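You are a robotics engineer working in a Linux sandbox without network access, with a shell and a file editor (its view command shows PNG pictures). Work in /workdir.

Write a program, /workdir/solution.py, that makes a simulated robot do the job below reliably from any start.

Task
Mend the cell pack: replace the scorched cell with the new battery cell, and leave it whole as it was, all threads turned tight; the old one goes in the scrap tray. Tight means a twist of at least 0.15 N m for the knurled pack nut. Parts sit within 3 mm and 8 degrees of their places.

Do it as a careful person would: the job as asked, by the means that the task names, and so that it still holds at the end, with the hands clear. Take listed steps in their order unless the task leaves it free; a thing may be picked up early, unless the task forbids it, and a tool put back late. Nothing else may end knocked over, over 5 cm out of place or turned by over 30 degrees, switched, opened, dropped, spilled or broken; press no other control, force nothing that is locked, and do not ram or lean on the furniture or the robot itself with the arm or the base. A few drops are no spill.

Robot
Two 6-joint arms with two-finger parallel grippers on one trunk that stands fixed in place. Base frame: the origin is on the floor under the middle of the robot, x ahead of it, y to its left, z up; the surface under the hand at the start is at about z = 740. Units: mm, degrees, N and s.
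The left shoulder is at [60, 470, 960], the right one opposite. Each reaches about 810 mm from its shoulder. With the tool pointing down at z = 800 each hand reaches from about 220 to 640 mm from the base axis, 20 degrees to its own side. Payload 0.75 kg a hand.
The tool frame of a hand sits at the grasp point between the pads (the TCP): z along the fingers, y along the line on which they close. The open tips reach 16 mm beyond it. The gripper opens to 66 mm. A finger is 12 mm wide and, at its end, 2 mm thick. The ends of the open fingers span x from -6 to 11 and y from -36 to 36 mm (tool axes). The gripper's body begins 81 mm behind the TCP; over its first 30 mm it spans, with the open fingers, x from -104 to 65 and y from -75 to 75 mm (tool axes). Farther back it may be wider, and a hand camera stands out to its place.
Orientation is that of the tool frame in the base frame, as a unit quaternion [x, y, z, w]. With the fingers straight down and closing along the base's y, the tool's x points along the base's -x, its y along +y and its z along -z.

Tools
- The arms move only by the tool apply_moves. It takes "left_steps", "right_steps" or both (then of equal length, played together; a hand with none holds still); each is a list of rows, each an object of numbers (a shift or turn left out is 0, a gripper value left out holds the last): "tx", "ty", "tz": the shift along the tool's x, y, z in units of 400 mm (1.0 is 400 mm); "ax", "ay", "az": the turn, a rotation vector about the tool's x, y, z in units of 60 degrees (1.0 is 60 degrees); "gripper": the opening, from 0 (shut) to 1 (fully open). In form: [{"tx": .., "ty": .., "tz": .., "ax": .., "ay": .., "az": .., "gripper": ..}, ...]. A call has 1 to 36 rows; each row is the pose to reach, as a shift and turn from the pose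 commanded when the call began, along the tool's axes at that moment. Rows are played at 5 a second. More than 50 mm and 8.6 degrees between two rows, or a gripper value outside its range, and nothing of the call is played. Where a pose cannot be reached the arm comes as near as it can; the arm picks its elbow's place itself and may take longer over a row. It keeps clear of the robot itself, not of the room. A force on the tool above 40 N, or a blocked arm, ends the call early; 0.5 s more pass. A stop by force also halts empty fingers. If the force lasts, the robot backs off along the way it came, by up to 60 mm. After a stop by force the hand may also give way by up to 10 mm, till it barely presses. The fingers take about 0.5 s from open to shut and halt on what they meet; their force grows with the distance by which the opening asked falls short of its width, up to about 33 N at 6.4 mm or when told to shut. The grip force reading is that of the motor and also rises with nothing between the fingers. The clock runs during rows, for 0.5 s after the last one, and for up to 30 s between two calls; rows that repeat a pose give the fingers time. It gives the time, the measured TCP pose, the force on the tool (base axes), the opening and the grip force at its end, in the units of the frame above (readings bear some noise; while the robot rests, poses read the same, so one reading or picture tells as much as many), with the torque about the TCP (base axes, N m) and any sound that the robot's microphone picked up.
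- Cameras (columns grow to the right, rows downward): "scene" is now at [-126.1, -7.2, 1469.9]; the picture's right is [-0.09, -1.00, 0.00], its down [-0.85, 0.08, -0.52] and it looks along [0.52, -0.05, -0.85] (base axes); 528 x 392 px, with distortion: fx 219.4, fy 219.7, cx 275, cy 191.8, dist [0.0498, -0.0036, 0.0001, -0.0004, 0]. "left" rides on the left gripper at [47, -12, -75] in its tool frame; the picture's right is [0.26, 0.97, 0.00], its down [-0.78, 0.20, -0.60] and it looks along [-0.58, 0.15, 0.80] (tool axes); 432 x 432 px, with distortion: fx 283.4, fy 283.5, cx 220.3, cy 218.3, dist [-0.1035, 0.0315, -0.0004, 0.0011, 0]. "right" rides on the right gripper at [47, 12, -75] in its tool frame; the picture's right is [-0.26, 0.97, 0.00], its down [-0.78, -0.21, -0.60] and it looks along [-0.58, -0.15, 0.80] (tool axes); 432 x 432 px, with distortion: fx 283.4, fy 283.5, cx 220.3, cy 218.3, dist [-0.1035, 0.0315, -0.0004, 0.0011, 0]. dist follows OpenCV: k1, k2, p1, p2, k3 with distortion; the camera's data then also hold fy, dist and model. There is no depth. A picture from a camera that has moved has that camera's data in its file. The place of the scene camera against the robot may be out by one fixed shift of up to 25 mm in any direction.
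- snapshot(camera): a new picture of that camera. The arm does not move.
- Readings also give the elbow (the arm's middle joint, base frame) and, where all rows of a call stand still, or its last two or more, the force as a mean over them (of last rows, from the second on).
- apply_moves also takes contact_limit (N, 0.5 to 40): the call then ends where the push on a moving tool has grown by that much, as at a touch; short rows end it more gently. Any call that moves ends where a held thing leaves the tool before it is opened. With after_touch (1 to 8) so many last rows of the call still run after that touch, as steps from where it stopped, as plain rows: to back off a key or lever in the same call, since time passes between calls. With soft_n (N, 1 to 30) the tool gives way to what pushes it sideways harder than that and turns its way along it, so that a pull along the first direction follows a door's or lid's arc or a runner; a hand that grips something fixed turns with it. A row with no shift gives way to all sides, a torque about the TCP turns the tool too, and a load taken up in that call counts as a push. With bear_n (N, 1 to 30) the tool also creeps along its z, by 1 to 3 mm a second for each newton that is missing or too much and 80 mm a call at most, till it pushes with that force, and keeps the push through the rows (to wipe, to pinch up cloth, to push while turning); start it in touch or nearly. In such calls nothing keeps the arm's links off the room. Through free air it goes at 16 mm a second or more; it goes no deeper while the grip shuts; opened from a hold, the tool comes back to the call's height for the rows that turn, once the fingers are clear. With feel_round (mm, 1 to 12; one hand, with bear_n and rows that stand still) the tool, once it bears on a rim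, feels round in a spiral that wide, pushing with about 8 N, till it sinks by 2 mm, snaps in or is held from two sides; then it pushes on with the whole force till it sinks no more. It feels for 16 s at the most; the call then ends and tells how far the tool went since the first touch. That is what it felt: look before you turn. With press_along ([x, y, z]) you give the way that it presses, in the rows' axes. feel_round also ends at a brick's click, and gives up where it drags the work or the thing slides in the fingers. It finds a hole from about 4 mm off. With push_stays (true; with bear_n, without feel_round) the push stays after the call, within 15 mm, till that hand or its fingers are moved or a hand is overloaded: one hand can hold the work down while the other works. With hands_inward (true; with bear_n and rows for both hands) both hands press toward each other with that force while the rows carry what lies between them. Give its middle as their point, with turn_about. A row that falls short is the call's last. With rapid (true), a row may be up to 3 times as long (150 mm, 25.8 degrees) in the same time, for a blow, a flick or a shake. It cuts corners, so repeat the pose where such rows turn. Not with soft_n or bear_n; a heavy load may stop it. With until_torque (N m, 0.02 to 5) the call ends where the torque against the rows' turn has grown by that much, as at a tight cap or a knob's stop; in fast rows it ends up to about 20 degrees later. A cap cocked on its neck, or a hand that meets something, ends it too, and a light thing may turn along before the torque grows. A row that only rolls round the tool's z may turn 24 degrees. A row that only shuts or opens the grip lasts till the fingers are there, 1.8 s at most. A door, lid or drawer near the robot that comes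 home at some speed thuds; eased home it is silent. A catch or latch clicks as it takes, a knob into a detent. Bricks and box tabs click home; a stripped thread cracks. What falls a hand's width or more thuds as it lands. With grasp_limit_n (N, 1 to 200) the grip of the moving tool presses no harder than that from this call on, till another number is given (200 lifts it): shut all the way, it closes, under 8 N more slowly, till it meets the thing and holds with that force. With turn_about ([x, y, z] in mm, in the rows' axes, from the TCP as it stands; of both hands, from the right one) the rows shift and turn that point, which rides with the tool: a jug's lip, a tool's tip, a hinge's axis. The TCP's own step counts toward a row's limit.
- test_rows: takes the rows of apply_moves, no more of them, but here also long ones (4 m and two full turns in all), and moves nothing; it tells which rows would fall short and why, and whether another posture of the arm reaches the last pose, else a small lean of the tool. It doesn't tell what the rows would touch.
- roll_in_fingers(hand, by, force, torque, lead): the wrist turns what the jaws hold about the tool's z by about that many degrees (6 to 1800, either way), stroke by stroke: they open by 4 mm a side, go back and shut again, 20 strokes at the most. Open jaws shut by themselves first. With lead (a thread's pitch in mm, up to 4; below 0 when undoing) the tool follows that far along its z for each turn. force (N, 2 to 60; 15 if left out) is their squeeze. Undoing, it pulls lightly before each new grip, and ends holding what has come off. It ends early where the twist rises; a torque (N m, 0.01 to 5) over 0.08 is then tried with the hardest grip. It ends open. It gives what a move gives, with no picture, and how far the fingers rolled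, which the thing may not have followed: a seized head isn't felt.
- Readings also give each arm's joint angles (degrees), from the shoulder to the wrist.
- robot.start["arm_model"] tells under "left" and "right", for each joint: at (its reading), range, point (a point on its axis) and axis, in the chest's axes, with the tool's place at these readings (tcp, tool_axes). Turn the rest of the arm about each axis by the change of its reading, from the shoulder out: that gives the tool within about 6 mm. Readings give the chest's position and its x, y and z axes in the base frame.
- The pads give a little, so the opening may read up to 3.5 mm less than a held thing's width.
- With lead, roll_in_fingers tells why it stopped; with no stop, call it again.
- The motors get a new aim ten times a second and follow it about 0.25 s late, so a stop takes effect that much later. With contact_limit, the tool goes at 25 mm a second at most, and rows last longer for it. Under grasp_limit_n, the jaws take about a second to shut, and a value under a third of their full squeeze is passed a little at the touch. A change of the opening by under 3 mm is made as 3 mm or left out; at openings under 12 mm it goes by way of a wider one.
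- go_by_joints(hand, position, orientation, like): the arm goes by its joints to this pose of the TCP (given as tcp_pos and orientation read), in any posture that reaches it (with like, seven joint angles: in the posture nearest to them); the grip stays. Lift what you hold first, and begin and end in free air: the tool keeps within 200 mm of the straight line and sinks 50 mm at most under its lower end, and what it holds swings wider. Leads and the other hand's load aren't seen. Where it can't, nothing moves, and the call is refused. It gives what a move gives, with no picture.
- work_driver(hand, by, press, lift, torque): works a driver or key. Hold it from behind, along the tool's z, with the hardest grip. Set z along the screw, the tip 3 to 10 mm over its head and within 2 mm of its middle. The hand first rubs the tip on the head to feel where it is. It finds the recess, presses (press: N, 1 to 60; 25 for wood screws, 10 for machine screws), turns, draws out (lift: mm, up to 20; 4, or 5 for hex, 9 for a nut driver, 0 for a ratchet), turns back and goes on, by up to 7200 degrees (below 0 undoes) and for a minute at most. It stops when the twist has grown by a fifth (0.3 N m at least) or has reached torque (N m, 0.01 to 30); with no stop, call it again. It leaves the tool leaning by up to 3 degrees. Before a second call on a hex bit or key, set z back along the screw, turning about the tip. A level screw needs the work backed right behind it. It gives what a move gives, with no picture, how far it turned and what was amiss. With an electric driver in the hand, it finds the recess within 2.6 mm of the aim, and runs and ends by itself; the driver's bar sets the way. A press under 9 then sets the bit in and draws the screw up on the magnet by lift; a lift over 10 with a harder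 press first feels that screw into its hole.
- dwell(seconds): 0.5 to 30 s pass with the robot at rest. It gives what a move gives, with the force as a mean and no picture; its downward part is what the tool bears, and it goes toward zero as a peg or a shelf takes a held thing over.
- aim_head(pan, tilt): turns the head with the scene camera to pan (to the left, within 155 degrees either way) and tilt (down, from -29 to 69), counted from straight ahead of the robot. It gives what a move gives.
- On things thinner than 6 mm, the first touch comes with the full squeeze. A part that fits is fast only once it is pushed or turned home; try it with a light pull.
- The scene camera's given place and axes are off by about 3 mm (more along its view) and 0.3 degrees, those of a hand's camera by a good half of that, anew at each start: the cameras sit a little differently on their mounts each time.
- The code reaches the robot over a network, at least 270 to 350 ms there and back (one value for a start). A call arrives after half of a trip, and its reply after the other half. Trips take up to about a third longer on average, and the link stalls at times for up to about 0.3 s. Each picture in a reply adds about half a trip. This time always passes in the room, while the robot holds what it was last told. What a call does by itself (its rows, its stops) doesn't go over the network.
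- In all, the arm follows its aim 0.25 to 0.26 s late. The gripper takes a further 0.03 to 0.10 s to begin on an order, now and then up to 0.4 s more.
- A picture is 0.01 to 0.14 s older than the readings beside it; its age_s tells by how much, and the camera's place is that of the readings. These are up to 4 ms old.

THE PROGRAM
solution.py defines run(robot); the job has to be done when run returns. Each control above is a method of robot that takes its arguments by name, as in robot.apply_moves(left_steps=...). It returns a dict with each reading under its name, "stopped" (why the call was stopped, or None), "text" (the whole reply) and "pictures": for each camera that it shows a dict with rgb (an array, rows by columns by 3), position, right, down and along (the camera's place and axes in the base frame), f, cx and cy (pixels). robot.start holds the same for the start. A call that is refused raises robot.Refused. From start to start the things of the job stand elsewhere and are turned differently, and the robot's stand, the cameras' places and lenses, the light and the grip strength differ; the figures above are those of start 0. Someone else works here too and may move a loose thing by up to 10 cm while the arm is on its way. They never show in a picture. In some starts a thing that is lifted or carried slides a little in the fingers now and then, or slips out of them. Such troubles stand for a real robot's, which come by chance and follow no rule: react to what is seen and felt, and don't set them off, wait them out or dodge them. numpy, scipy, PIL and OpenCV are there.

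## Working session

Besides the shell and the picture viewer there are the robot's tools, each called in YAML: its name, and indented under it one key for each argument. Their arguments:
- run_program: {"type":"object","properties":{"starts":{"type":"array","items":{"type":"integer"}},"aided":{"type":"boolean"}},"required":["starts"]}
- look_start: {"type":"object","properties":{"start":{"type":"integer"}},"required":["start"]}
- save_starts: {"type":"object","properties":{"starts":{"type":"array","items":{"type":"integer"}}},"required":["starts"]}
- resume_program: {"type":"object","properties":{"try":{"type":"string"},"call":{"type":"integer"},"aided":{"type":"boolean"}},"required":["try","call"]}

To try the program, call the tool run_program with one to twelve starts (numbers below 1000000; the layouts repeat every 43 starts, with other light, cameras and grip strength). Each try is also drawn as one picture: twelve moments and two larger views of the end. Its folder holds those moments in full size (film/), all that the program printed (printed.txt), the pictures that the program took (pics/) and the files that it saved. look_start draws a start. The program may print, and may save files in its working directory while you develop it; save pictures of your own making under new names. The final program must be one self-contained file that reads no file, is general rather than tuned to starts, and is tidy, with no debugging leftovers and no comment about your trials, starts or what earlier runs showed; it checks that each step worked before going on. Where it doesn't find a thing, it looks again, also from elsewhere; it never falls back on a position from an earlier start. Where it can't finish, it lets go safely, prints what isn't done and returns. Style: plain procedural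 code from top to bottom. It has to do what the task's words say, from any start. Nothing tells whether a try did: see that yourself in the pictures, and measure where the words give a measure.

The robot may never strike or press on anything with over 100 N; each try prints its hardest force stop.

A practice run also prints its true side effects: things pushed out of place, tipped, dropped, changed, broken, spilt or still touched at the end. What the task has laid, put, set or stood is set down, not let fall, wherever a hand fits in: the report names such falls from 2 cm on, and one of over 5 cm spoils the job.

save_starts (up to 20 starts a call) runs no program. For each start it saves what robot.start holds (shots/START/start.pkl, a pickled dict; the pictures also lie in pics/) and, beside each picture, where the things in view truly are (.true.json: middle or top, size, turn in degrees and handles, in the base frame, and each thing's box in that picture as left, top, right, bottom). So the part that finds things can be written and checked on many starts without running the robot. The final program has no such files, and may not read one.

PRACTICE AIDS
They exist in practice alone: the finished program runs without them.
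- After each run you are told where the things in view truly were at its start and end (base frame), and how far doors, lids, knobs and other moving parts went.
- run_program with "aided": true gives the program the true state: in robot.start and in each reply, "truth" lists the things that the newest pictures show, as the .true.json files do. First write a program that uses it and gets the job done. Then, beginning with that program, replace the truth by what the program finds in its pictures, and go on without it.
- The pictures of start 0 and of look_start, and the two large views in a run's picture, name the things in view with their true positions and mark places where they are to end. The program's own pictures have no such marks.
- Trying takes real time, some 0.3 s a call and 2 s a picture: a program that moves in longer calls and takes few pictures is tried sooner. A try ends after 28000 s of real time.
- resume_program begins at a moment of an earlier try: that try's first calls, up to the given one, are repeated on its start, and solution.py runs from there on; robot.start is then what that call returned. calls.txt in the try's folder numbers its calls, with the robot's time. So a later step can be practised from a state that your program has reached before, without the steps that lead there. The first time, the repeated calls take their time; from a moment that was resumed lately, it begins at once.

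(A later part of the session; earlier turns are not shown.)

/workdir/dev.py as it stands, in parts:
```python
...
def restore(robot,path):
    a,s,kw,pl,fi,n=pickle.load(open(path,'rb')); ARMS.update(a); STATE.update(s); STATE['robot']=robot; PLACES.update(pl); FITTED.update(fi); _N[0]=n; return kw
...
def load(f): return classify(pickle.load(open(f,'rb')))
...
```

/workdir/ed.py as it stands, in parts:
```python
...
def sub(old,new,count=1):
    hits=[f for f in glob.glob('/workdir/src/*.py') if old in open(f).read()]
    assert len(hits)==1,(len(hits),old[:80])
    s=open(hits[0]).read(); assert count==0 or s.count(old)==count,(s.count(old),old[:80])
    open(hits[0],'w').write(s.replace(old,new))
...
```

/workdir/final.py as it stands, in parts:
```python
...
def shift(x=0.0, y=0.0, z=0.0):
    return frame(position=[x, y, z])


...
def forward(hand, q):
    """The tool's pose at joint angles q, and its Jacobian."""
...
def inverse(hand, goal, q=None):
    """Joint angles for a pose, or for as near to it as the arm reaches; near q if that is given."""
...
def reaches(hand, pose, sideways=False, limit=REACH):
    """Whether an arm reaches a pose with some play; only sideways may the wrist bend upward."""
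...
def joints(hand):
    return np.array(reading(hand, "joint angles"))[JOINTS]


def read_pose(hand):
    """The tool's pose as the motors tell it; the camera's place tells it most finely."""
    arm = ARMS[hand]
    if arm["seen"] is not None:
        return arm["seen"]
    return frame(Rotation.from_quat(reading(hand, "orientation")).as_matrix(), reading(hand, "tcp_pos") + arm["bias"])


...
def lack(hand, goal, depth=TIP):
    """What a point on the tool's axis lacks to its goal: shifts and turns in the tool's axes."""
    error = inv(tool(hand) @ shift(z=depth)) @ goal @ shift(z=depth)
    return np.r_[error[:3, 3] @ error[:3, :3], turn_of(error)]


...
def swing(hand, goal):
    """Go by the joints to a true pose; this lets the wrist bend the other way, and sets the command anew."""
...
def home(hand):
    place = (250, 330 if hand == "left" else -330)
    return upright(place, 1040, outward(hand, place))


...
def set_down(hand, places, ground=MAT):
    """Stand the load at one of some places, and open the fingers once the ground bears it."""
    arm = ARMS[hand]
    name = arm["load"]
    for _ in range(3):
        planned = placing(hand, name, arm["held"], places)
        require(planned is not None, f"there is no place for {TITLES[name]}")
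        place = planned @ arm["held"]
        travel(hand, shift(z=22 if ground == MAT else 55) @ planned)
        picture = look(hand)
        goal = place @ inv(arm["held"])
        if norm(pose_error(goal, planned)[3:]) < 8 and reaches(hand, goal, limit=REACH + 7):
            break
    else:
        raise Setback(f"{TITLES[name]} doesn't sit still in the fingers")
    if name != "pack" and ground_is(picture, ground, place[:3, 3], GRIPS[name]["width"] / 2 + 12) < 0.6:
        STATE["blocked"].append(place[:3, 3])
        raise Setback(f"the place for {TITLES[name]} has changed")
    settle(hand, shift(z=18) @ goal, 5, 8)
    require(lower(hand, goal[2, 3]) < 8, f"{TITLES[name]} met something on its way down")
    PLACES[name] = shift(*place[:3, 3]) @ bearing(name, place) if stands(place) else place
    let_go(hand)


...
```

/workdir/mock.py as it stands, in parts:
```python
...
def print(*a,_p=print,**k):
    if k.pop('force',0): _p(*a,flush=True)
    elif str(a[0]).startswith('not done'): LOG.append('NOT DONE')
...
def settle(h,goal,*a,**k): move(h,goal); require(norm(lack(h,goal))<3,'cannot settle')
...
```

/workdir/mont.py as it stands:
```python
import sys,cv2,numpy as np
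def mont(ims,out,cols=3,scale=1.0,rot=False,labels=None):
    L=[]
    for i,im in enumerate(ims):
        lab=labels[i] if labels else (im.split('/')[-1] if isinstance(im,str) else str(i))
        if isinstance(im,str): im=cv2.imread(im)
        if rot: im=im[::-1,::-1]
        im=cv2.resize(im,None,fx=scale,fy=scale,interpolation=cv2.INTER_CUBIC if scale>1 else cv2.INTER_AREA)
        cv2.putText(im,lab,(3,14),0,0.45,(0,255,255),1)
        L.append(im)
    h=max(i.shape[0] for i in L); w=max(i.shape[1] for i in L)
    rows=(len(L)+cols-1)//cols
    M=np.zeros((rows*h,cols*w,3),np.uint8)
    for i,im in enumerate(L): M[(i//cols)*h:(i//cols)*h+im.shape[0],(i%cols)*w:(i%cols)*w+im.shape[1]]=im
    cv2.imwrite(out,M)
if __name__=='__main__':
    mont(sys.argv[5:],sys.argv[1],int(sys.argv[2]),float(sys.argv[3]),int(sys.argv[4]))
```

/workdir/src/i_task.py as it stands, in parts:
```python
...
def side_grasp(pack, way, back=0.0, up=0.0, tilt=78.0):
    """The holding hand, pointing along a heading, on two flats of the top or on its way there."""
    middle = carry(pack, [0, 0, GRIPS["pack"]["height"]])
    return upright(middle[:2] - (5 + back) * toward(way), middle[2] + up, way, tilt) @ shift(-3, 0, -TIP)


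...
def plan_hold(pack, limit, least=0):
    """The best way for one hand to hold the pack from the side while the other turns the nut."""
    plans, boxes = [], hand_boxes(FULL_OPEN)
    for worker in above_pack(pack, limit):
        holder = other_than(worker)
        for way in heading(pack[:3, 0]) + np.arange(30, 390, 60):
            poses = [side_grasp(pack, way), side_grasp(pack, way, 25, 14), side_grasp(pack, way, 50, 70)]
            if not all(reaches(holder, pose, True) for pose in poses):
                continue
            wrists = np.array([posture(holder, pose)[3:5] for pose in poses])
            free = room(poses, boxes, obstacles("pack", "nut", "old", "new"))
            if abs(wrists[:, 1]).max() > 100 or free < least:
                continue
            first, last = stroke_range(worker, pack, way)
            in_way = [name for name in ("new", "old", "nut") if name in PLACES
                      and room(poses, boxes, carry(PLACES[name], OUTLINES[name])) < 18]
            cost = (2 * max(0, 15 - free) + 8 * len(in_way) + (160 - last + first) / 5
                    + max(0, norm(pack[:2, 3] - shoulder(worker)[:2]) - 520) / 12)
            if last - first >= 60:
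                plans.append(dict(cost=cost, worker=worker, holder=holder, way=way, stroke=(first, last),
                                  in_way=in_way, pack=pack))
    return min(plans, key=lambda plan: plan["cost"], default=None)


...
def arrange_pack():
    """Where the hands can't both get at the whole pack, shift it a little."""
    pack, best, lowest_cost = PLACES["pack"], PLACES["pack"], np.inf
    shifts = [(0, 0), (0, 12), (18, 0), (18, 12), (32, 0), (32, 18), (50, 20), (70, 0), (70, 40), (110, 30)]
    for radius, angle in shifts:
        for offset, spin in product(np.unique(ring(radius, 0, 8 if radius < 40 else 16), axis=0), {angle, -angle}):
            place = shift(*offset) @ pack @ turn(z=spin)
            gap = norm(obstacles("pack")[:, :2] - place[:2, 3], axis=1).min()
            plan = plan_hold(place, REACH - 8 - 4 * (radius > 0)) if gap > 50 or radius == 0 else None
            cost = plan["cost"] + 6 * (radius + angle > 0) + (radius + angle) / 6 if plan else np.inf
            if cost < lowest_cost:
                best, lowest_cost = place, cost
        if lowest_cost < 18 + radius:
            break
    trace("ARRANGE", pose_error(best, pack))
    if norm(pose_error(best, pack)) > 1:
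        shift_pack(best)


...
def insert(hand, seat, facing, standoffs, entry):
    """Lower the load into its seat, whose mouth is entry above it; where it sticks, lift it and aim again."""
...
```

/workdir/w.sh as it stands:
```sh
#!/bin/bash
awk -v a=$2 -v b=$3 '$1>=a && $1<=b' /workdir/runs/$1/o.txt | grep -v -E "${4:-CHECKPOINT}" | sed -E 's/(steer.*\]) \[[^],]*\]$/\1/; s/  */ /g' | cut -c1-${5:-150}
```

```bash
cd /workdir && grep -n "go_by_joints" runs/047_start43/calls.txt | head; sed -n 30,46p runs/047_start43/calls.txt | cut -c1-260; grep -l "no way there" runs/*/o.txt runs/*/printed.txt 2>/dev/null
```

```text
42:42 74.1 s go_by_joints
247:247 368.4 s go_by_joints
425:425 593.1 s go_by_joints
631:631 912.0 s go_by_joints
638:638 924.2 s go_by_joints
690:690 991.4 s go_by_joints
30 52.4 s apply_moves
31 56.0 s apply_moves
32 56.3 s snapshot
33 57.1 s snapshot
34 59.4 s apply_moves
35 60.1 s snapshot
36 63.3 s apply_moves
37 64.5 s apply_moves
38 64.8 s snapshot
39 66.5 s apply_moves
40 68.7 s apply_moves
41 70.2 s apply_moves
42 74.1 s go_by_joints
43 75.6 s apply_moves
44 75.9 s snapshot
45 77.8 s apply_moves
46 79.1 s apply_moves
runs/047_start43/o.txt
runs/047_start43/printed.txt
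```

```bash
cd /workdir && sed -n 80,140p mock.py; (time python3 mock.py "range(0,43)") > /tmp/mock_before.txt 2>&1; tail -50 /tmp/mock_before.txt | cut -c1-170
```

```text
            v=viewpoint(h,carry(PLACES['pack'],[0,0,81]),d,s,l)
            if v is not None: travel(h,v,66); n+=1
        require(n>2,'views'); go_home(h)
def inspect_pack(h):
    require(view(h,carry(PLACES['pack'],[0,0,TOP_Z]),75),'no view of pack'); must_see(h,'pack')
def top_gap(h): return 0
def fit(p,s,pose,*a): return pose,1,100
def nut_lifts(h): return M['step']==1 and back_off(h,5)
THREAD=2.1
def screw_down(h,a,b): regrip_nut(h,b); roll(h,b-a); return .3
STEPS[0]=(get_bearings,STEPS[0][1])
class R:
    class Refused(Exception): pass
def one(s):
    global RNG; RNG=np.random.default_rng(s); LOG.clear(); TRUE.clear(); W.update(left=66,right=66); M.clear(); STATE.clear()
    M.update(takes=[],room=(40,),movable=[] if s<1000 else [['new'],['nut'],['top'],['old'],['pack']][s//40%5])
    r=R(); r.start=pickle.load(open(f'/workdir/shots/{s%40}/start.pkl','rb')); L=layout(s%40)
    for k in ('leaflet','tray','pack','new'):
        if k not in L: continue
        c,y=L[k]
        if k=='leaflet': c=c-100*toward(y+90)
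        TRUE[k]=shift(*c,740)@turn(z=y-90*(k=='pack'))
    if s>=40:
        for k in ('tray','pack','new'):
            for _ in range(30):
                p=shift(*RNG.normal(0,20,2))@TRUE[k]@turn(z=RNG.normal(0,20))
                if free(k,p) and (k!='pack' or p[0,3]<445): TRUE[k]=p; break
    TRUE['new']=shift(*TRUE['new'][:3,3]); p0=TRUE['pack']
    try: run(r)
    except Exception: LOG.append('CRASH '+traceback.format_exc()[-300:])
    return s,p0[:2,3].astype(int).tolist(),' '.join(M['takes']),M['room'],sorted(set(LOG))
if __name__=='__main__':
    from multiprocessing import Pool
    S=eval(sys.argv[1]); n=0; k=0
    for r in Pool(2).imap(one,S):
        n+='NOT DONE' in r[4]; k+=r[2].count(':')
        if len(S)<6 or 'NOT DONE' in r[4] or r[3][0]<1 or any('is not where' not in x for x in r[4]): print(*r[:3],r[3] if r[3][0]<1 or len(S)<6 else '',r[4],force=1)
    print('failed',n,'of',len(S),'takes',k/len(S),force=1)
8 [381, 106] l:pack l:top l:new l:old l:new l:top l:nut l:old (-4, 'deck', 3, 'left', ['set_down', 'travel', 'move']) []
18 [287, 95] l:top r:new l:old l:new l:top l:nut l:old (-2, 'tray', 6, 'right', ['persist', 'put_on_nut', 'hold_pack']) []
failed 0 of 43 takes 6.3023255813953485

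real	0m19.194s
user	0m36.939s
sys	0m0.451s
```

```bash
cd /workdir && cat > solution.py <<'EOF'
import sys; sys.path.insert(0,'/workdir'); exec(open('/workdir/dev.py').read())
def run(robot):
    restore(robot,'/workdir/runs/047_start43/s1.pkl'); STATE['reply']=robot.start
    h='right'; P=PLACES['pack']
    print(joints(h))
    for way,back,up,tilt in ((112.87,50,70,78),(112.87,50,70,78),(112.87,50,100,78),(112.87,80,70,78),(112.87,50,70,62),(112.87,50,50,78),(105,50,70,78),(105,50,100,78),(105,50,70,62),(120,50,70,78),(112.87,50,70,78)):
        g=side_grasp(P,way,back,up,tilt)
        try:
            swing(h,g); print(way,back,up,tilt,'ok',joints(h)); swing(h,home(h))
        except Exception as e: print(way,back,up,tilt,e,inverse(h,g))
EOF
```

```text
(no output)
```

resume_program:
  try: "047_start43"
  call: 34

```text
start 43: the program ran to its end; ended at 138 s after 22 calls; force stops 0; side effects: none; picture: runs/048_start43/film.png
truly, at the start (base frame, mm): cell pack base middle [262.0, 131.0, 787.0], turned -125.0 degrees; battery cell middle [261.0, 116.0, 780.0], turned -125.0 degrees; battery cell middle [450.0, 29.0, 772.0], turned 130.0 degrees; cell pack top middle [262.0, 131.0, 817.0], turned -125.0 degrees; knurled pack nut middle [262.0, 131.0, 834.0], turned -125.0 degrees; scorched cell middle [249.0, 140.0, 780.0], turned -125.0 degrees; scrap top [360.0, -128.0, 744.0], turned 106.0 degrees; scrap tray middle [360.0, -128.0, 757.0], turned 106.0 degrees; leaflet middle [640.0, -23.0, 873.0], turned -101.0 degrees
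truly, at the end (base frame, mm): cell pack base middle [262.0, 131.0, 787.0], turned -125.0 degrees; battery cell middle [261.0, 116.0, 780.0], turned -125.0 degrees; battery cell middle [450.0, 29.0, 772.0], turned 130.0 degrees; cell pack top middle [262.0, 131.0, 817.0], turned -125.0 degrees; knurled pack nut middle [262.0, 131.0, 834.0], turned -125.0 degrees; scorched cell middle [249.0, 140.0, 780.0], turned -125.0 degrees; scrap top [360.0, -128.0, 744.0], turned 106.0 degrees; scrap tray middle [360.0, -128.0, 757.0], turned 106.0 degrees
[ 36.8 -24.2 117.5  -2.3  85.   -0.3]
112.87 50 70 78 ok [ 50.3  44.6  88.6 -84.8 -63.5  48.5]
112.87 50 70 78 ok [ 50.3  44.5  88.6 -84.9 -63.5  48.7]
112.87 50 100 78 ok [ 50.3  40.9  88.7 -86.8 -63.   52.4]
112.87 80 70 78 ok [ 46.9  42.8  92.4 -86.2 -66.2  46.5]
112.87 50 70 62 ok [  52.4   39.5   85.4   74.4   52.5 -112.5]
112.87 50 50 78 ok [ 50.6  47.   88.2 -83.8 -63.6  46.2]
105 50 70 78 ok [ 52.6  40.1  97.9 -73.9 -57.3  41.1]
105 50 100 78 ok [ 52.5  36.4  97.8 -76.7 -56.5  45.6]
105 50 70 62 ok [  54.6   35.    94.1   83.2   43.7 -116.7]
120 50 70 78 ok [  48.8   49.2   78.8   86.6   68.4 -124.8]
112.87 50 70 78 ok [ 50.3  44.5  88.7 -84.6 -63.5  48.4]
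```

```bash
cd /workdir && rm -rf src_v5 && cp -r src src_v5 && cat ed.py && python3 - <<'EOF'
from ed import *
sub("if not all(reaches(holder, pose, True) for pose in poses):","if not all(reaches(holder, pose, True, min(limit + 8, REACH + 3)) for pose in poses):")
sub("plan = plan_hold(place, REACH - 8 - 4 * (radius > 0)) if gap > 50 or radius == 0 else None","plan = plan_hold(place, REACH - 8 - 4 * (radius + angle > 0)) if gap > 50 or radius == 0 else None")
sub("    settle(hand, shift(z=18) @ goal, 5, 8)\n","    settle(hand, shift(z=18) @ goal, 3 if name == \"pack\" else 5, 8)\n")
EOF
diff -r src src_v5; python3 mock.py "range(0,120)" | tail | cut -c1-200
```

```text
import glob
def sub(old,new,count=1):
    hits=[f for f in glob.glob('/workdir/src/*.py') if old in open(f).read()]
    assert len(hits)==1,(len(hits),old[:80])
    s=open(hits[0]).read(); assert count==0 or s.count(old)==count,(s.count(old),old[:80])
    open(hits[0],'w').write(s.replace(old,new))
def put(name,text):
    """replace top-level function name by text (empty deletes)"""
    import re
    hits=[f for f in glob.glob('/workdir/src/*.py') if re.search(r'^def %s\('%name,open(f).read(),re.M)]
    assert len(hits)==1,(hits,name)
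    s=open(hits[0]).read()
    m=re.search(r'^def %s\(.*?(?=^\S(?<!\))|\Z)'%name,s[:],re.M|re.S)
    start=m.start(); rest=re.search(r'\n\n\n(?=\S)|\n*\Z',s[start:]); end=start+rest.end()
    open(hits[0],'w').write(s[:start]+(text.strip('\n')+'\n\n\n' if text.strip() else '')+s[end:])
diff -r src/h_handle.py src_v5/h_handle.py
157c157
<     settle(hand, shift(z=18) @ goal, 3 if name == "pack" else 5, 8)
---
>     settle(hand, shift(z=18) @ goal, 5, 8)
diff -r src/i_task.py src_v5/i_task.py
35c35
<             if not all(reaches(holder, pose, True, min(limit + 8, REACH + 3)) for pose in poses):
---
>             if not all(reaches(holder, pose, True) for pose in poses):
67c67
<             plan = plan_hold(place, REACH - 8 - 4 * (radius + angle > 0)) if gap > 50 or radius == 0 else None
---
>             plan = plan_hold(place, REACH - 8 - 4 * (radius > 0)) if gap > 50 or radius == 0 else None
8 [381, 106] l:pack l:top l:new l:old l:new l:top l:nut l:old (-4, 'deck', 3, 'left', ['set_down', 'travel', 'move']) []
18 [287, 95] l:top r:new l:old l:new l:top l:nut l:old (-2, 'tray', 6, 'right', ['persist', 'put_on_nut', 'hold_pack']) []
45 [319, 265] l:pack l:top l:old l:new l:top l:nut l:old (-2, 'tray', 6, 'right', ['persist', 'put_on_nut', 'hold_pack']) []
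48 [409, 109] l:top l:old l:new l:top l:nut l:old (-3, 'tray', 1, 'right', ['persist', 'take_off_nut', 'hold_pack']) []
99 [416, 27] l:top l:old l:new l:top l:nut r:old (-3, 'tray', 1, 'right', ['persist', 'take_off_nut', 'hold_pack']) []
failed 0 of 120 takes 6.191666666666666
```

```bash
cd /workdir && ./w.sh 047_start55 78 87; ./w.sh 047_start55 130 139; grep -h "DOWN.*pack" runs/04[4-7]*/o.txt | sed 's/  */ /g' | cut -c1-80
```

```text
78.4 load pack 0.96 191 [ 2.11 0.43 86.56] [ 0.01 -0.09]
78.4 pic 49
78.4 lower left 19.13 [-0.1, -0.1, -4.4]
80.5 lower left 19.3 [-1.1, 1.1, 0.3]
81.9 lower left 11.54 [0.8, -0.3, 0.9]
83.2 lower left 6.15 [0.1, -1.2, 1.0]
84.2 lower left 3.06 [1.0, -0.6, 0.4]
85.2 lower left 0.37 [0.4, -0.7, 3.9]
86.2 lower left 0.18 [0.8, 0.1, 9.1]
86.2 DOWN left pack [ 5.97 -1.24 0.2 -0. -1.05 0.03]
130.2 load pack 0.92 183 [ 2.36 0.38 86.04] [-0.11 -0.14]
130.2 pic 90
131.9 steer left [-1.81 -0.52 -3.79 -0.08 -0.55 0.12] [1.6, -1.1, -5.7]
131.9 lower left 14.21 [1.6, -1.1, -5.7]
133.2 lower left 14.72 [0.8, -0.7, -0.8]
134.5 lower left 11.54 [1.2, -0.4, 0.9]
135.7 lower left 5.24 [0.4, -0.6, 0.3]
136.9 lower left 2.54 [1.2, -1.2, -0.2]
137.9 lower left 0.67 [-0.3, -0.4, 5.6]
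139.0 lower left 0.22 [0.1, 0.4, 9.9]
139.0 DOWN left pack [ 6.45 -6.44 0.2 -1.49 -1.27 0.21]
104.6 DOWN left pack [ 3.28 -5.16 0.33 -0.56 -0.85 0. ]
93.0 DOWN left pack [ 5.12 -5.74 -0.35 -1.05 -0.93 0. ]
90.5 DOWN left pack [ 5.5 -1.84 0.09 -0.16 -0.78 -0.05]
89.7 DOWN left pack [ 4.71 -4.84 -0. -0.77 -1.17 0.06]
86.9 DOWN left pack [ 5.24 -4.59 -0.32 -0.8 -0.84 0.11]
95.5 DOWN left pack [ 4.8 -6.25 -0.39 -1.13 -0.94 0. ]
94.7 DOWN left pack [ 3.51 -3.39 0.02 -0.62 -0.47 -0.34]
103.4 DOWN right pack [ 4.84 -0.46 0.17 -0.04 -0.58 0.26]
86.2 DOWN left pack [ 5.97 -1.24 0.2 -0. -1.05 0.03]
139.0 DOWN left pack [ 6.45 -6.44 0.2 -1.49 -1.27 0.21]
1007.2 DOWN left pack [ 4.29 -5.26 0.36 -1.21 -0.78 0.28]
85.8 DOWN left pack [ 5.98 -5.83 0.08 -1.1 -0.98 -0.13]
```

```bash
cd /workdir && cp src_v5/h_handle.py src/h_handle.py && python3 build.py && cp final.py solution.py && wc -l solution.py && grep -nE "trace|open\(|pickle|workdir" solution.py; python3 -c "import ast;ast.parse(open('/workdir/solution.py').read())"
```

```text
lines 2026 False
unused {'run'}
unused in any_grasp {'_held', '_hand'}
2026 solution.py
```

run_program:
  starts: [56,58,59,60,62,63,64,65,66,68,71,74]

```text
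start 56: the program ran to its end; ended at 1024 s after 675 calls; force stops 0; side effects: none; picture: runs/049_start56/film.png
truly, at the start (base frame, mm): cell pack base middle [409.0, -46.0, 787.0], turned -160.0 degrees; battery cell middle [399.0, -58.0, 780.0], turned -160.0 degrees; battery cell middle [425.0, -49.0, 780.0], turned -160.0 degrees; battery cell middle [440.0, 33.0, 772.0], turned 71.0 degrees; cell pack top middle [409.0, -46.0, 817.0], turned -160.0 degrees; knurled pack nut middle [409.0, -46.0, 834.0], turned -160.0 degrees; scorched cell middle [404.0, -31.0, 780.0], turned -160.0 degrees; scrap top [398.0, -252.0, 744.0], turned -111.0 degrees; scrap tray middle [398.0, -252.0, 757.0], turned -111.0 degrees; leaflet middle [645.0, -64.0, 873.0], turned -98.0 degrees
truly, at the end (base frame, mm): cell pack base middle [413.0, -49.0, 787.0], turned -163.0 degrees; battery cell middle [402.0, -61.0, 780.0], turned -165.0 degrees; battery cell middle [428.0, -53.0, 780.0], turned -162.0 degrees; battery cell middle [408.0, -34.0, 780.0], turned 52.0 degrees; cell pack top middle [413.0, -49.0, 817.0], turned -162.0 degrees; knurled pack nut middle [413.0, -49.0, 834.0], turned -80.0 degrees; scorched cell middle [394.0, -250.0, 776.0], turned -162.0 degrees; scrap top [398.0, -252.0, 744.0], turned -111.0 degrees; scrap tray middle [398.0, -252.0, 757.0], turned -111.0 degrees
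the nut bears a twist of 0.29 N m
the pack is mended

start 58: the program ran to its end; ended at 905 s after 608 calls; force stops 0; side effects: none; picture: runs/049_start58/film.png
truly, at the start (base frame, mm): cell pack base middle [436.0, -118.0, 787.0], turned -132.0 degrees; battery cell middle [432.0, -133.0, 780.0], turned -132.0 degrees; battery cell middle [314.0, -110.0, 772.0], turned -17.0 degrees; cell pack top middle [436.0, -118.0, 817.0], turned -132.0 degrees; knurled pack nut middle [436.0, -118.0, 834.0], turned -132.0 degrees; scorched cell middle [424.0, -107.0, 780.0], turned -132.0 degrees; scrap top [317.0, -301.0, 744.0], turned -89.0 degrees; scrap tray middle [317.0, -301.0, 757.0], turned -89.0 degrees; leaflet middle [674.0, 22.0, 873.0], turned -110.0 degrees
truly, at the end (base frame, mm): cell pack base middle [437.0, -124.0, 787.0], turned -133.0 degrees; battery cell middle [434.0, -139.0, 780.0], turned -131.0 degrees; battery cell middle [452.0, -119.0, 780.0], turned -134.0 degrees; battery cell middle [425.0, -113.0, 780.0], turned -44.0 degrees; cell pack top middle [437.0, -124.0, 817.0], turned -131.0 degrees; knurled pack nut middle [437.0, -124.0, 834.0], turned 95.0 degrees; scorched cell middle [319.0, -297.0, 776.0], turned -119.0 degrees; scrap top [317.0, -301.0, 744.0], turned -89.0 degrees; scrap tray middle [317.0, -301.0, 757.0], turned -89.0 degrees
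the nut bears a twist of 0.31 N m
the pack is mended

start 59: the program ran to its end; ended at 958 s after 627 calls; force stops 0; side effects: none; picture: runs/049_start59/film.png
truly, at the start (base frame, mm): cell pack base middle [430.0, 77.0, 787.0], turned -148.0 degrees; battery cell middle [423.0, 63.0, 780.0], turned -148.0 degrees; battery cell middle [321.0, -26.0, 772.0], turned 135.0 degrees; cell pack top middle [430.0, 77.0, 817.0], turned -148.0 degrees; knurled pack nut middle [430.0, 77.0, 834.0], turned -148.0 degrees; scorched cell middle [422.0, 90.0, 780.0], turned -148.0 degrees; scrap top [382.0, -226.0, 744.0], turned -75.0 degrees; scrap tray middle [382.0, -226.0, 757.0], turned -75.0 degrees; leaflet middle [615.0, -85.0, 873.0], turned -89.0 degrees
truly, at the end (base frame, mm): cell pack base middle [434.0, 82.0, 787.0], turned -146.0 degrees; battery cell middle [427.0, 68.0, 780.0], turned -148.0 degrees; battery cell middle [449.0, 83.0, 780.0], turned -151.0 degrees; battery cell middle [425.0, 94.0, 780.0], turned 141.0 degrees; cell pack top middle [434.0, 82.0, 817.0], turned -144.0 degrees; knurled pack nut middle [434.0, 82.0, 834.0], turned 36.0 degrees; scorched cell middle [377.0, -216.0, 776.0], turned -147.0 degrees; scrap top [382.0, -226.0, 744.0], turned -75.0 degrees; scrap tray middle [382.0, -226.0, 757.0], turned -75.0 degrees
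the nut bears a twist of 0.34 N m
the pack is mended

start 60: the program ran to its end; ended at 1145 s after 771 calls; force stops 0; side effects: none; picture: runs/049_start60/film.png
truly, at the start (base frame, mm): cell pack base middle [383.0, 94.0, 787.0], turned -144.0 degrees; battery cell middle [377.0, 80.0, 780.0], turned -144.0 degrees; battery cell middle [399.0, 96.0, 780.0], turned -144.0 degrees; battery cell middle [370.0, -58.0, 772.0], turned 122.0 degrees; cell pack top middle [383.0, 94.0, 817.0], turned -144.0 degrees; knurled pack nut middle [383.0, 94.0, 834.0], turned -144.0 degrees; scorched cell middle [374.0, 107.0, 780.0], turned -144.0 degrees; scrap top [314.0, -236.0, 744.0], turned -101.0 degrees; scrap tray middle [314.0, -236.0, 757.0], turned -101.0 degrees; leaflet middle [637.0, -132.0, 873.0], turned -80.0 degrees
truly, at the end (base frame, mm): cell pack base middle [388.0, 98.0, 787.0], turned -141.0 degrees; battery cell middle [382.0, 84.0, 780.0], turned -144.0 degrees; battery cell middle [378.0, 110.0, 780.0], turned 140.0 degrees; cell pack top middle [388.0, 98.0, 817.0], turned -140.0 degrees; knurled pack nut middle [388.0, 99.0, 834.0], turned 7.0 degrees; scorched cell middle [314.0, -226.0, 776.0], turned -134.0 degrees; scrap top [314.0, -236.0, 744.0], turned -101.0 degrees; scrap tray middle [314.0, -236.0, 757.0], turned -101.0 degrees
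the nut bears a twist of 0.32 N m
there is no place for the scorched cell
the scorched cell slipped out of the fingers
the pack is mended

start 62: the program ran to its end; ended at 1088 s after 742 calls; force stops 0; side effects: none; picture: runs/049_start62/film.png
truly, at the start (base frame, mm): cell pack base middle [403.0, 63.0, 787.0], turned -79.0 degrees; battery cell middle [408.0, 77.0, 780.0], turned -79.0 degrees; battery cell middle [309.0, -46.0, 772.0], turned 106.0 degrees; cell pack top middle [403.0, 63.0, 817.0], turned -79.0 degrees; knurled pack nut middle [403.0, 63.0, 834.0], turned -79.0 degrees; scorched cell middle [388.0, 60.0, 780.0], turned -79.0 degrees; scrap top [431.0, -119.0, 744.0], turned 63.0 degrees; scrap tray middle [431.0, -119.0, 757.0], turned 63.0 degrees; leaflet middle [715.0, -141.0, 873.0], turned -95.0 degrees
truly, at the end (base frame, mm): cell pack base middle [412.0, 62.0, 787.0], turned -67.0 degrees; battery cell middle [398.0, 56.0, 780.0], turned 113.0 degrees; cell pack top middle [412.0, 62.0, 817.0], turned -66.0 degrees; knurled pack nut middle [412.0, 62.0, 834.0], turned 93.0 degrees; scorched cell middle [420.0, -68.0, 776.0], turned -63.0 degrees; scrap top [431.0, -119.0, 744.0], turned 63.0 degrees; scrap tray middle [431.0, -119.0, 757.0], turned 63.0 degrees
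the nut bears a twist of 0.36 N m
the pack is mended

start 63: the program ran to its end; ended at 1047 s after 726 calls; force stops 0; side effects: none; picture: runs/049_start63/film.png
truly, at the start (base frame, mm): cell pack base middle [305.0, 47.0, 787.0], turned -123.0 degrees; battery cell middle [305.0, 32.0, 780.0], turned -123.0 degrees; battery cell middle [437.0, 153.0, 772.0], turned 99.0 degrees; cell pack top middle [305.0, 47.0, 817.0], turned -123.0 degrees; knurled pack nut middle [305.0, 47.0, 834.0], turned -123.0 degrees; scorched cell middle [292.0, 56.0, 780.0], turned -123.0 degrees; scrap top [340.0, -233.0, 744.0], turned -120.0 degrees; scrap tray middle [340.0, -233.0, 757.0], turned -120.0 degrees; leaflet middle [670.0, 78.0, 873.0], turned -103.0 degrees
truly, at the end (base frame, mm): cell pack base middle [310.0, 51.0, 787.0], turned -123.0 degrees; battery cell middle [324.0, 59.0, 780.0], turned -123.0 degrees; battery cell middle [298.0, 60.0, 780.0], turned 114.0 degrees; cell pack top middle [311.0, 51.0, 817.0], turned -122.0 degrees; knurled pack nut middle [310.0, 51.0, 834.0], turned 13.0 degrees; scorched cell middle [341.0, -230.0, 776.0], turned -122.0 degrees; scrap top [340.0, -233.0, 744.0], turned -120.0 degrees; scrap tray middle [340.0, -233.0, 757.0], turned -120.0 degrees
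the nut bears a twist of 0.38 N m
the pack is mended

start 64: the program ran to its end; ended at 1100 s after 729 calls; force stops 0; side effects: none; picture: runs/049_start64/film.png
truly, at the start (base frame, mm): cell pack base middle [324.0, -82.0, 787.0], turned -48.0 degrees; battery cell middle [321.0, -67.0, 780.0], turned -48.0 degrees; battery cell middle [407.0, -109.0, 772.0], turned -131.0 degrees; cell pack top middle [324.0, -82.0, 817.0], turned -48.0 degrees; knurled pack nut middle [324.0, -82.0, 834.0], turned -48.0 degrees; scrap top [293.0, -248.0, 744.0], turned -110.0 degrees; scrap tray middle [293.0, -248.0, 757.0], turned -110.0 degrees; leaflet middle [644.0, 13.0, 873.0], turned -74.0 degrees
truly, at the end (base frame, mm): cell pack base middle [321.0, -89.0, 787.0], turned -49.0 degrees; battery cell middle [335.0, -94.0, 780.0], turned -51.0 degrees; battery cell middle [317.0, -74.0, 780.0], turned -47.0 degrees; battery cell middle [309.0, -99.0, 780.0], turned -89.0 degrees; cell pack top middle [321.0, -89.0, 817.0], turned -47.0 degrees; knurled pack nut middle [320.0, -89.0, 834.0], turned 133.0 degrees; scorched cell middle [295.0, -249.0, 776.0], turned -38.0 degrees; scrap top [293.0, -248.0, 744.0], turned -110.0 degrees; scrap tray middle [293.0, -248.0, 757.0], turned -110.0 degrees
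the nut bears a twist of 0.33 N m
it found no way there; nothing moved
it found no way there; nothing moved
the nut bears a twist of 0.29 N m
the pack is mended

start 65: the program ran to its end; ended at 1051 s after 702 calls; force stops 0; side effects: none; picture: runs/049_start65/film.png
truly, at the start (base frame, mm): cell pack base middle [438.0, 67.0, 787.0], turned -37.0 degrees; battery cell middle [432.0, 81.0, 780.0], turned -37.0 degrees; battery cell middle [368.0, 66.0, 772.0], turned -170.0 degrees; cell pack top middle [438.0, 67.0, 817.0], turned -37.0 degrees; knurled pack nut middle [438.0, 67.0, 834.0], turned -37.0 degrees; scorched cell middle [429.0, 54.0, 780.0], turned -37.0 degrees; scrap top [422.0, -91.0, 744.0], turned 176.0 degrees; scrap tray middle [422.0, -91.0, 757.0], turned 176.0 degrees; leaflet middle [634.0, -57.0, 873.0], turned -86.0 degrees
truly, at the end (base frame, mm): cell pack base middle [437.0, 52.0, 787.0], turned -34.0 degrees; battery cell middle [430.0, 66.0, 780.0], turned -35.0 degrees; battery cell middle [429.0, 39.0, 780.0], turned 78.0 degrees; cell pack top middle [437.0, 52.0, 817.0], turned -33.0 degrees; knurled pack nut middle [437.0, 52.0, 834.0], turned 126.0 degrees; scorched cell middle [425.0, -89.0, 776.0], turned -73.0 degrees; scrap top [422.0, -91.0, 744.0], turned 176.0 degrees; scrap tray middle [422.0, -91.0, 757.0], turned 176.0 degrees
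the nut bears a twist of 0.27 N m
the pack is mended

start 66: the program ran to its end; ended at 1019 s after 669 calls; force stops 0; side effects: none; picture: runs/049_start66/film.png
truly, at the start (base frame, mm): cell pack base middle [438.0, -8.0, 787.0], turned -25.0 degrees; battery cell middle [429.0, 5.0, 780.0], turned -25.0 degrees; battery cell middle [300.0, -27.0, 772.0], turned -177.0 degrees; cell pack top middle [438.0, -8.0, 817.0], turned -25.0 degrees; knurled pack nut middle [438.0, -8.0, 834.0], turned -25.0 degrees; scorched cell middle [431.0, -22.0, 780.0], turned -25.0 degrees; scrap top [437.0, -154.0, 744.0], turned 19.0 degrees; scrap tray middle [437.0, -154.0, 757.0], turned 19.0 degrees; leaflet middle [670.0, -20.0, 873.0], turned -91.0 degrees
truly, at the end (base frame, mm): cell pack base middle [423.0, -31.0, 787.0], turned -25.0 degrees; battery cell middle [438.0, -30.0, 780.0], turned -25.0 degrees; battery cell middle [414.0, -19.0, 780.0], turned -24.0 degrees; cell pack top middle [423.0, -31.0, 817.0], turned -23.0 degrees; knurled pack nut middle [423.0, -31.0, 834.0], turned -157.0 degrees; scorched cell middle [428.0, -150.0, 776.0], turned -32.0 degrees; scrap top [437.0, -154.0, 744.0], turned 19.0 degrees; scrap tray middle [437.0, -154.0, 757.0], turned 19.0 degrees
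the nut bears a twist of 0.30 N m
the pack is mended

start 68: the program ran to its end; ended at 955 s after 633 calls; force stops 0; side effects: none; picture: runs/049_start68/film.png
truly, at the start (base frame, mm): cell pack base middle [417.0, 67.0, 787.0], turned -56.0 degrees; battery cell middle [431.0, 60.0, 780.0], turned -56.0 degrees; battery cell middle [416.0, 82.0, 780.0], turned -56.0 degrees; battery cell middle [389.0, 168.0, 772.0], turned -89.0 degrees; cell pack top middle [417.0, 67.0, 817.0], turned -56.0 degrees; knurled pack nut middle [417.0, 67.0, 834.0], turned -56.0 degrees; scorched cell middle [404.0, 58.0, 780.0], turned -56.0 degrees; scrap top [296.0, -229.0, 744.0], turned -101.0 degrees; scrap tray middle [296.0, -229.0, 757.0], turned -101.0 degrees; leaflet middle [647.0, 48.0, 873.0], turned -76.0 degrees
truly, at the end (base frame, mm): cell pack base middle [421.0, 71.0, 787.0], turned -56.0 degrees; battery cell middle [420.0, 87.0, 780.0], turned -54.0 degrees; battery cell middle [408.0, 63.0, 780.0], turned -69.0 degrees; cell pack top middle [421.0, 71.0, 817.0], turned -55.0 degrees; knurled pack nut middle [421.0, 71.0, 834.0], turned 125.0 degrees; scorched cell middle [302.0, -210.0, 776.0], turned -32.0 degrees; scrap top [296.0, -229.0, 744.0], turned -101.0 degrees; scrap tray middle [296.0, -229.0, 757.0], turned -101.0 degrees
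the nut bears a twist of 0.31 N m
the pack is mended

start 71: the program ran to its end; ended at 1046 s after 733 calls; force stops 0; side effects: none; picture: runs/049_start71/film.png
truly, at the start (base frame, mm): cell pack base middle [485.0, 56.0, 787.0], turned -136.0 degrees; battery cell middle [481.0, 41.0, 780.0], turned -136.0 degrees; battery cell middle [445.0, -34.0, 772.0], turned 8.0 degrees; cell pack top middle [485.0, 56.0, 817.0], turned -136.0 degrees; knurled pack nut middle [485.0, 56.0, 834.0], turned -136.0 degrees; scorched cell middle [474.0, 67.0, 780.0], turned -136.0 degrees; scrap top [429.0, -220.0, 744.0], turned -124.0 degrees; scrap tray middle [429.0, -220.0, 757.0], turned -124.0 degrees; leaflet middle [711.0, 124.0, 873.0], turned -111.0 degrees
truly, at the end (base frame, mm): cell pack base middle [469.0, 80.0, 787.0], turned -137.0 degrees; battery cell middle [464.0, 65.0, 780.0], turned -135.0 degrees; battery cell middle [484.0, 84.0, 780.0], turned -140.0 degrees; battery cell middle [458.0, 91.0, 780.0], turned -147.0 degrees; cell pack top middle [469.0, 80.0, 817.0], turned -135.0 degrees; knurled pack nut middle [469.0, 80.0, 834.0], turned 110.0 degrees; scorched cell middle [426.0, -219.0, 776.0], turned -132.0 degrees; scrap top [429.0, -220.0, 744.0], turned -124.0 degrees; scrap tray middle [429.0, -220.0, 757.0], turned -124.0 degrees
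the nut bears a twist of 0.32 N m
the pack is mended

start 74: the program ran to its end; ended at 979 s after 679 calls; force stops 0; side effects: none; picture: runs/049_start74/film.png
truly, at the start (base frame, mm): cell pack base middle [263.0, 55.0, 787.0], turned -12.0 degrees; battery cell middle [422.0, 141.0, 772.0], turned -135.0 degrees; cell pack top middle [263.0, 55.0, 817.0], turned -12.0 degrees; knurled pack nut middle [263.0, 55.0, 834.0], turned -12.0 degrees; scrap top [486.0, -3.0, 744.0], turned -74.0 degrees; scrap tray middle [486.0, -3.0, 757.0], turned -74.0 degrees; leaflet middle [589.0, 350.0, 873.0], turned -59.0 degrees
truly, at the end (base frame, mm): cell pack base middle [268.0, 64.0, 787.0], turned -11.0 degrees; battery cell middle [265.0, 49.0, 780.0], turned -15.0 degrees; cell pack top middle [268.0, 64.0, 817.0], turned -10.0 degrees; knurled pack nut middle [268.0, 64.0, 834.0], turned 86.0 degrees; scorched cell middle [463.0, -24.0, 776.0], turned 99.0 degrees; scrap top [486.0, -3.0, 744.0], turned -74.0 degrees; leaflet middle [589.0, 350.0, 873.0], turned -59.0 degrees
the nut bears a twist of 0.30 N m
the pack is mended
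```

View /workdir/runs/049_start60/film.png

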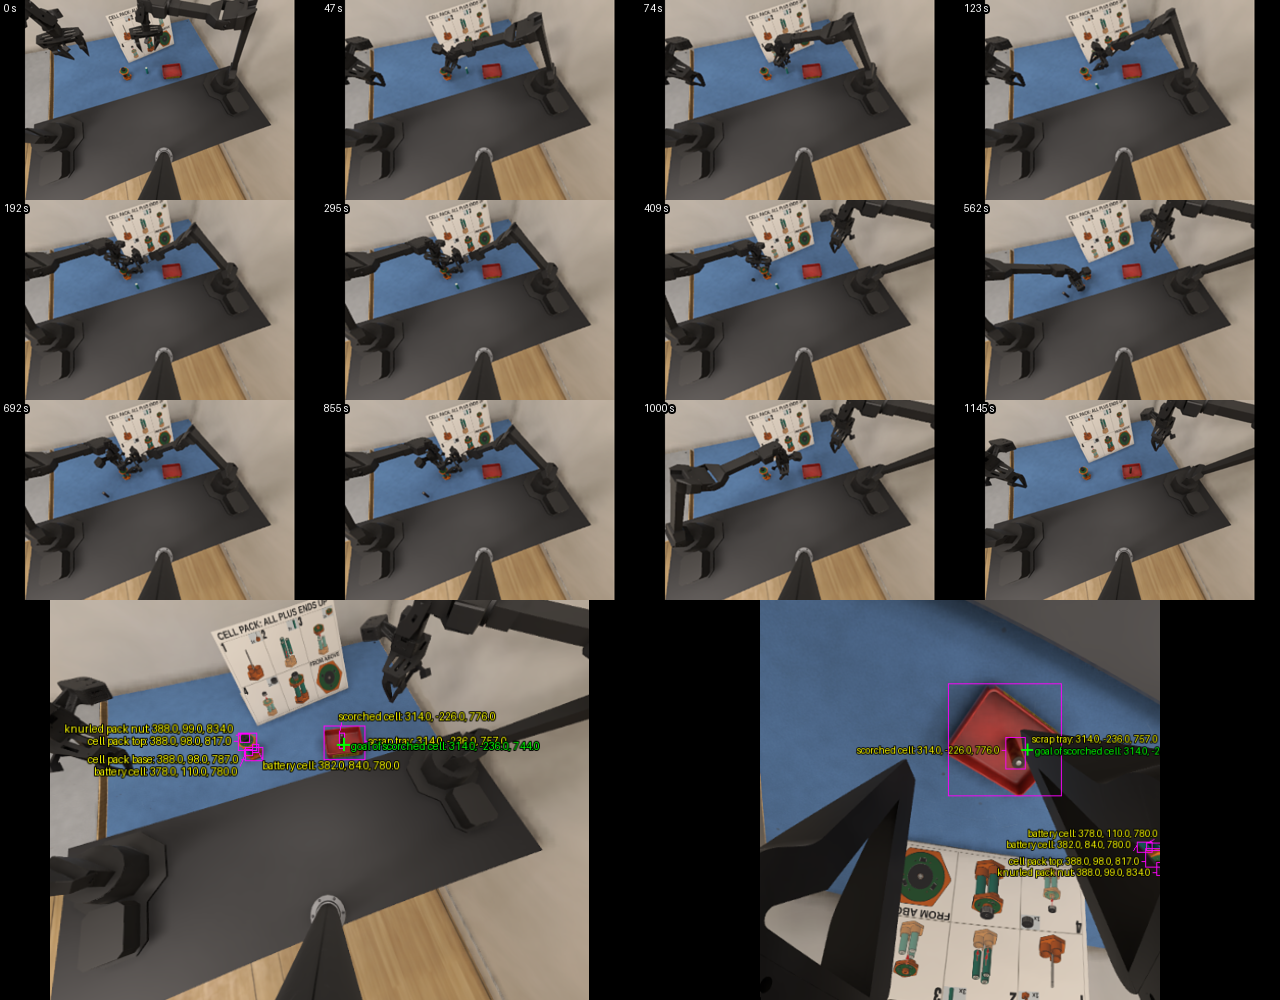

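```bash
cd /workdir; ls runs/049_start60 | head; ls runs/049_start60/pics | grep png | tail -32 | tr '\n' ' '; echo; grep -n go_by runs/049_start64/calls.txt; tail -130 runs/049_start64/calls.txt | awk '{printf "%s:%s:%s ", $1,$2,substr($4,1,2)}'
```

```text
calls.txt
film
film.png
pics
printed.txt
solution.py
563_left.png 569_left.png 574_left.png 582_left.png 587_left.png 592_left.png 597_left.png 606_left.png 612_left.png 617_left.png 622_left.png 627_left.png 633_left.png 638_left.png 643_left.png 666_left.png 693_left.png 697_left.png 716_left.png 728_left.png 742_left.png 747_scene.png 750_left.png 755_right.png 758_right.png 781_scene.png 784_left.png 788_right.png 791_right.png 794_right.png 808_right.png 821_right.png 
34:34 62.9 s go_by_joints
244:244 374.4 s go_by_joints
428:428 621.4 s go_by_joints
631:631 958.2 s go_by_joints
644:644 979.5 s go_by_joints
659:659 1006.1 s go_by_joints
720:720 1087.6 s go_by_joints
727:727 1100.1 s go_by_joints
598:907.9:ap 599:909.6:ap 600:911.2:ap 601:912.9:ap 602:914.1:ap 603:914.5:sn 604:916.7:ap 605:918.4:ap 606:920.0:ap 607:921.8:ap 608:923.4:ap 609:925.0:ap 610:926.8:ap 611:928.5:ap 612:930.1:ap 613:931.8:ap 614:933.0:ap 615:933.3:sn 616:935.4:ap 617:937.0:ap 618:938.7:ap 619:940.4:ap 620:942.0:ap 621:943.6:ap 622:945.3:ap 623:947.1:ap 624:948.3:ap 625:949.6:ap 626:950.9:ap 627:952.1:ap 628:953.4:ap 629:954.6:ap 630:957.1:ap 631:958.2:go 632:959.9:ap 633:961.5:ap 634:962.7:ap 635:964.0:ap 636:965.4:ap 637:967.0:ap 638:968.9:ap 639:970.5:ap 640:971.8:ap 641:973.0:ap 642:974.2:ap 643:975.5:ap 644:979.5:go 645:979.9:sn 646:983.1:ap 647:984.4:ap 648:984.7:sn 649:986.6:ap 650:989.1:ap 651:990.7:ap 652:991.3:sn 653:994.6:ap 654:995.8:ap 655:996.2:sn 656:998.0:ap 657:1000.5:ap 658:1002.1:ap 659:1006.1:go 660:1007.6:ap 661:1007.9:sn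 662:1009.9:ap 663:1011.0:ap 664:1012.2:ap 665:1013.4:ap 666:1014.5:ap 667:1015.6:ap 668:1016.7:ap 669:1018.6:ap 670:1019.7:ap 671:1020.7:ap 672:1023.2:ap 673:1024.2:ap 674:1024.6:sn 675:1026.2:ap 676:1027.6:ap 677:1028.8:ap 678:1029.9:ap 679:1031.0:ap 680:1032.5:ap 681:1033.5:ap 682:1033.9:sn 683:1035.3:ap 684:1036.9:ap 685:1038.5:ap 686:1040.2:ap 687:1041.3:ap 688:1041.6:sn 689:1043.1:ap 690:1044.2:ap 691:1045.8:ap 692:1047.5:ap 693:1049.1:ap 694:1050.8:ap 695:1052.4:ap 696:1054.0:ap 697:1055.7:ap 698:1056.9:ap 699:1057.2:sn 700:1058.6:ap 701:1059.7:ap 702:1060.8:ap 703:1061.9:ap 704:1063.0:ap 705:1064.7:ap 706:1066.4:ap 707:1068.0:ap 708:1069.7:ap 709:1071.3:ap 710:1073.0:ap 711:1074.7:ap 712:1076.3:ap 713:1077.6:ap 714:1078.8:ap 715:1080.1:ap 716:1081.4:ap 717:1082.6:ap 718:1083.9:ap 719:1086.5:ap 720:1087.6:go 721:1089.2:ap 722:1090.8:ap 723:1092.1:ap 724:1093.3:ap 725:1094.6:ap 726:1096.1:ap 727:1100.1:go 
```

```bash
cd /workdir && cat pv.py; python3 pv.py 049_start60 697 716 728 742 747 755 758 784 791
```

```text
import sys,cv2,numpy as np,glob
d=sys.argv[1]; ims=[]
for n in sys.argv[2:]:
    f=glob.glob(f'/workdir/runs/{d}/pics/{int(n):03d}_*.png')[0]
    im=cv2.imread(f); im=cv2.resize(im,(400,int(400*im.shape[0]/im.shape[1]))); im=cv2.copyMakeBorder(im,0,400-im.shape[0],0,0,0)
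    cv2.putText(im,f.split('/')[-1][:-4],(4,16),0,.55,(0,255,255),1); ims.append(im)
while len(ims)%3: ims.append(0*ims[0])
cv2.imwrite('/workdir/pics/a.png',np.vstack([np.hstack(ims[k:k+3]) for k in range(0,len(ims),3)]))
```

View /workdir/pics/a.png

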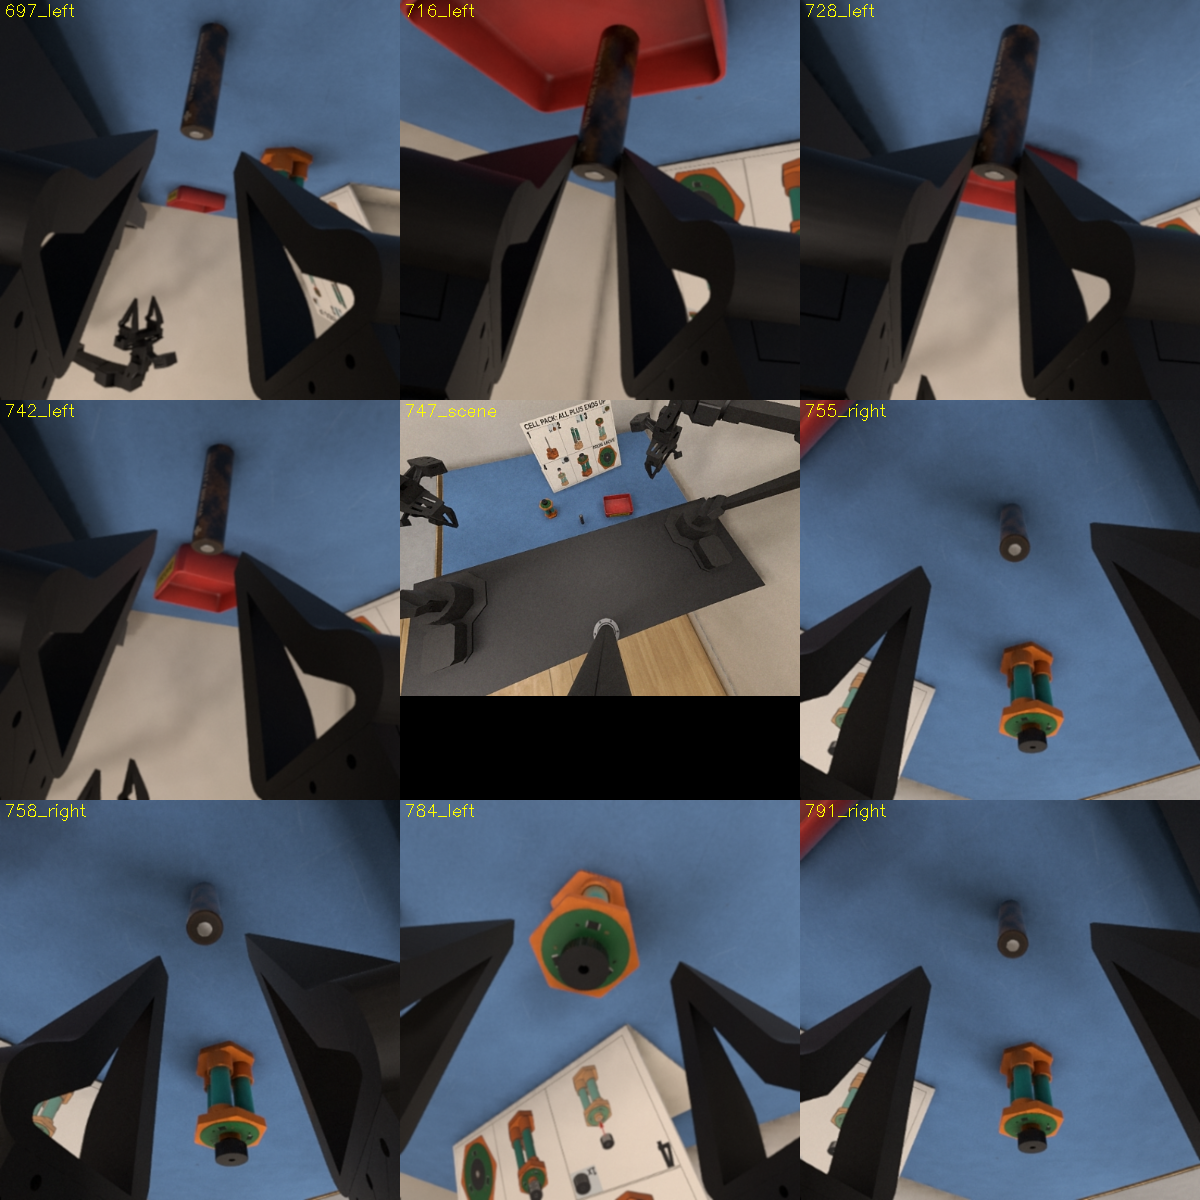

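```bash
cd /workdir && cp solution.py final_049.py && cat > solution.py <<'EOF'
import sys; sys.path.insert(0,'/workdir'); exec(open('/workdir/dev.py').read())
def run(robot):
    s0=pickle.load(open('/workdir/shots/21/start.pkl','rb')); start=robot.start
    STATE.update(robot=robot,reply=start,chest=shift(*start["chest position"]),holder=None)
    for hand in HANDS:
        ARMS[hand]=dict(model=start.get("arm_model",s0["arm_model"])[hand],offsets=np.zeros(6),mount=MOUNTS[hand],bias=np.zeros(3),seen=None,load=None,held=None); ARMS[hand]["aim"]=read_pose(hand)
        print(hand,joints(hand),read_pose(hand)[:3,3])
    h=max(HANDS,key=lambda h:norm(lack(h,home(h))))
    q0=joints(h); q1=inverse(h,home(h)); print(q1)
    a,b=forward(h,q0)[0][:3,3],forward(h,q1)[0][:3,3]
    for t in np.linspace(0,1,9):
        p=forward(h,q0+(q1-q0)*t)[0][:3,3]; s=np.clip((p-a)@(b-a)/norm(b-a)**2,0,1); print(round(t,2),p,round(norm(p-a-s*(b-a))))
    for k in range(4):
        try: swing(h,home(h)); print('ok'); break
        except Exception as e: print(e)
EOF
```

```text
(no output)
```

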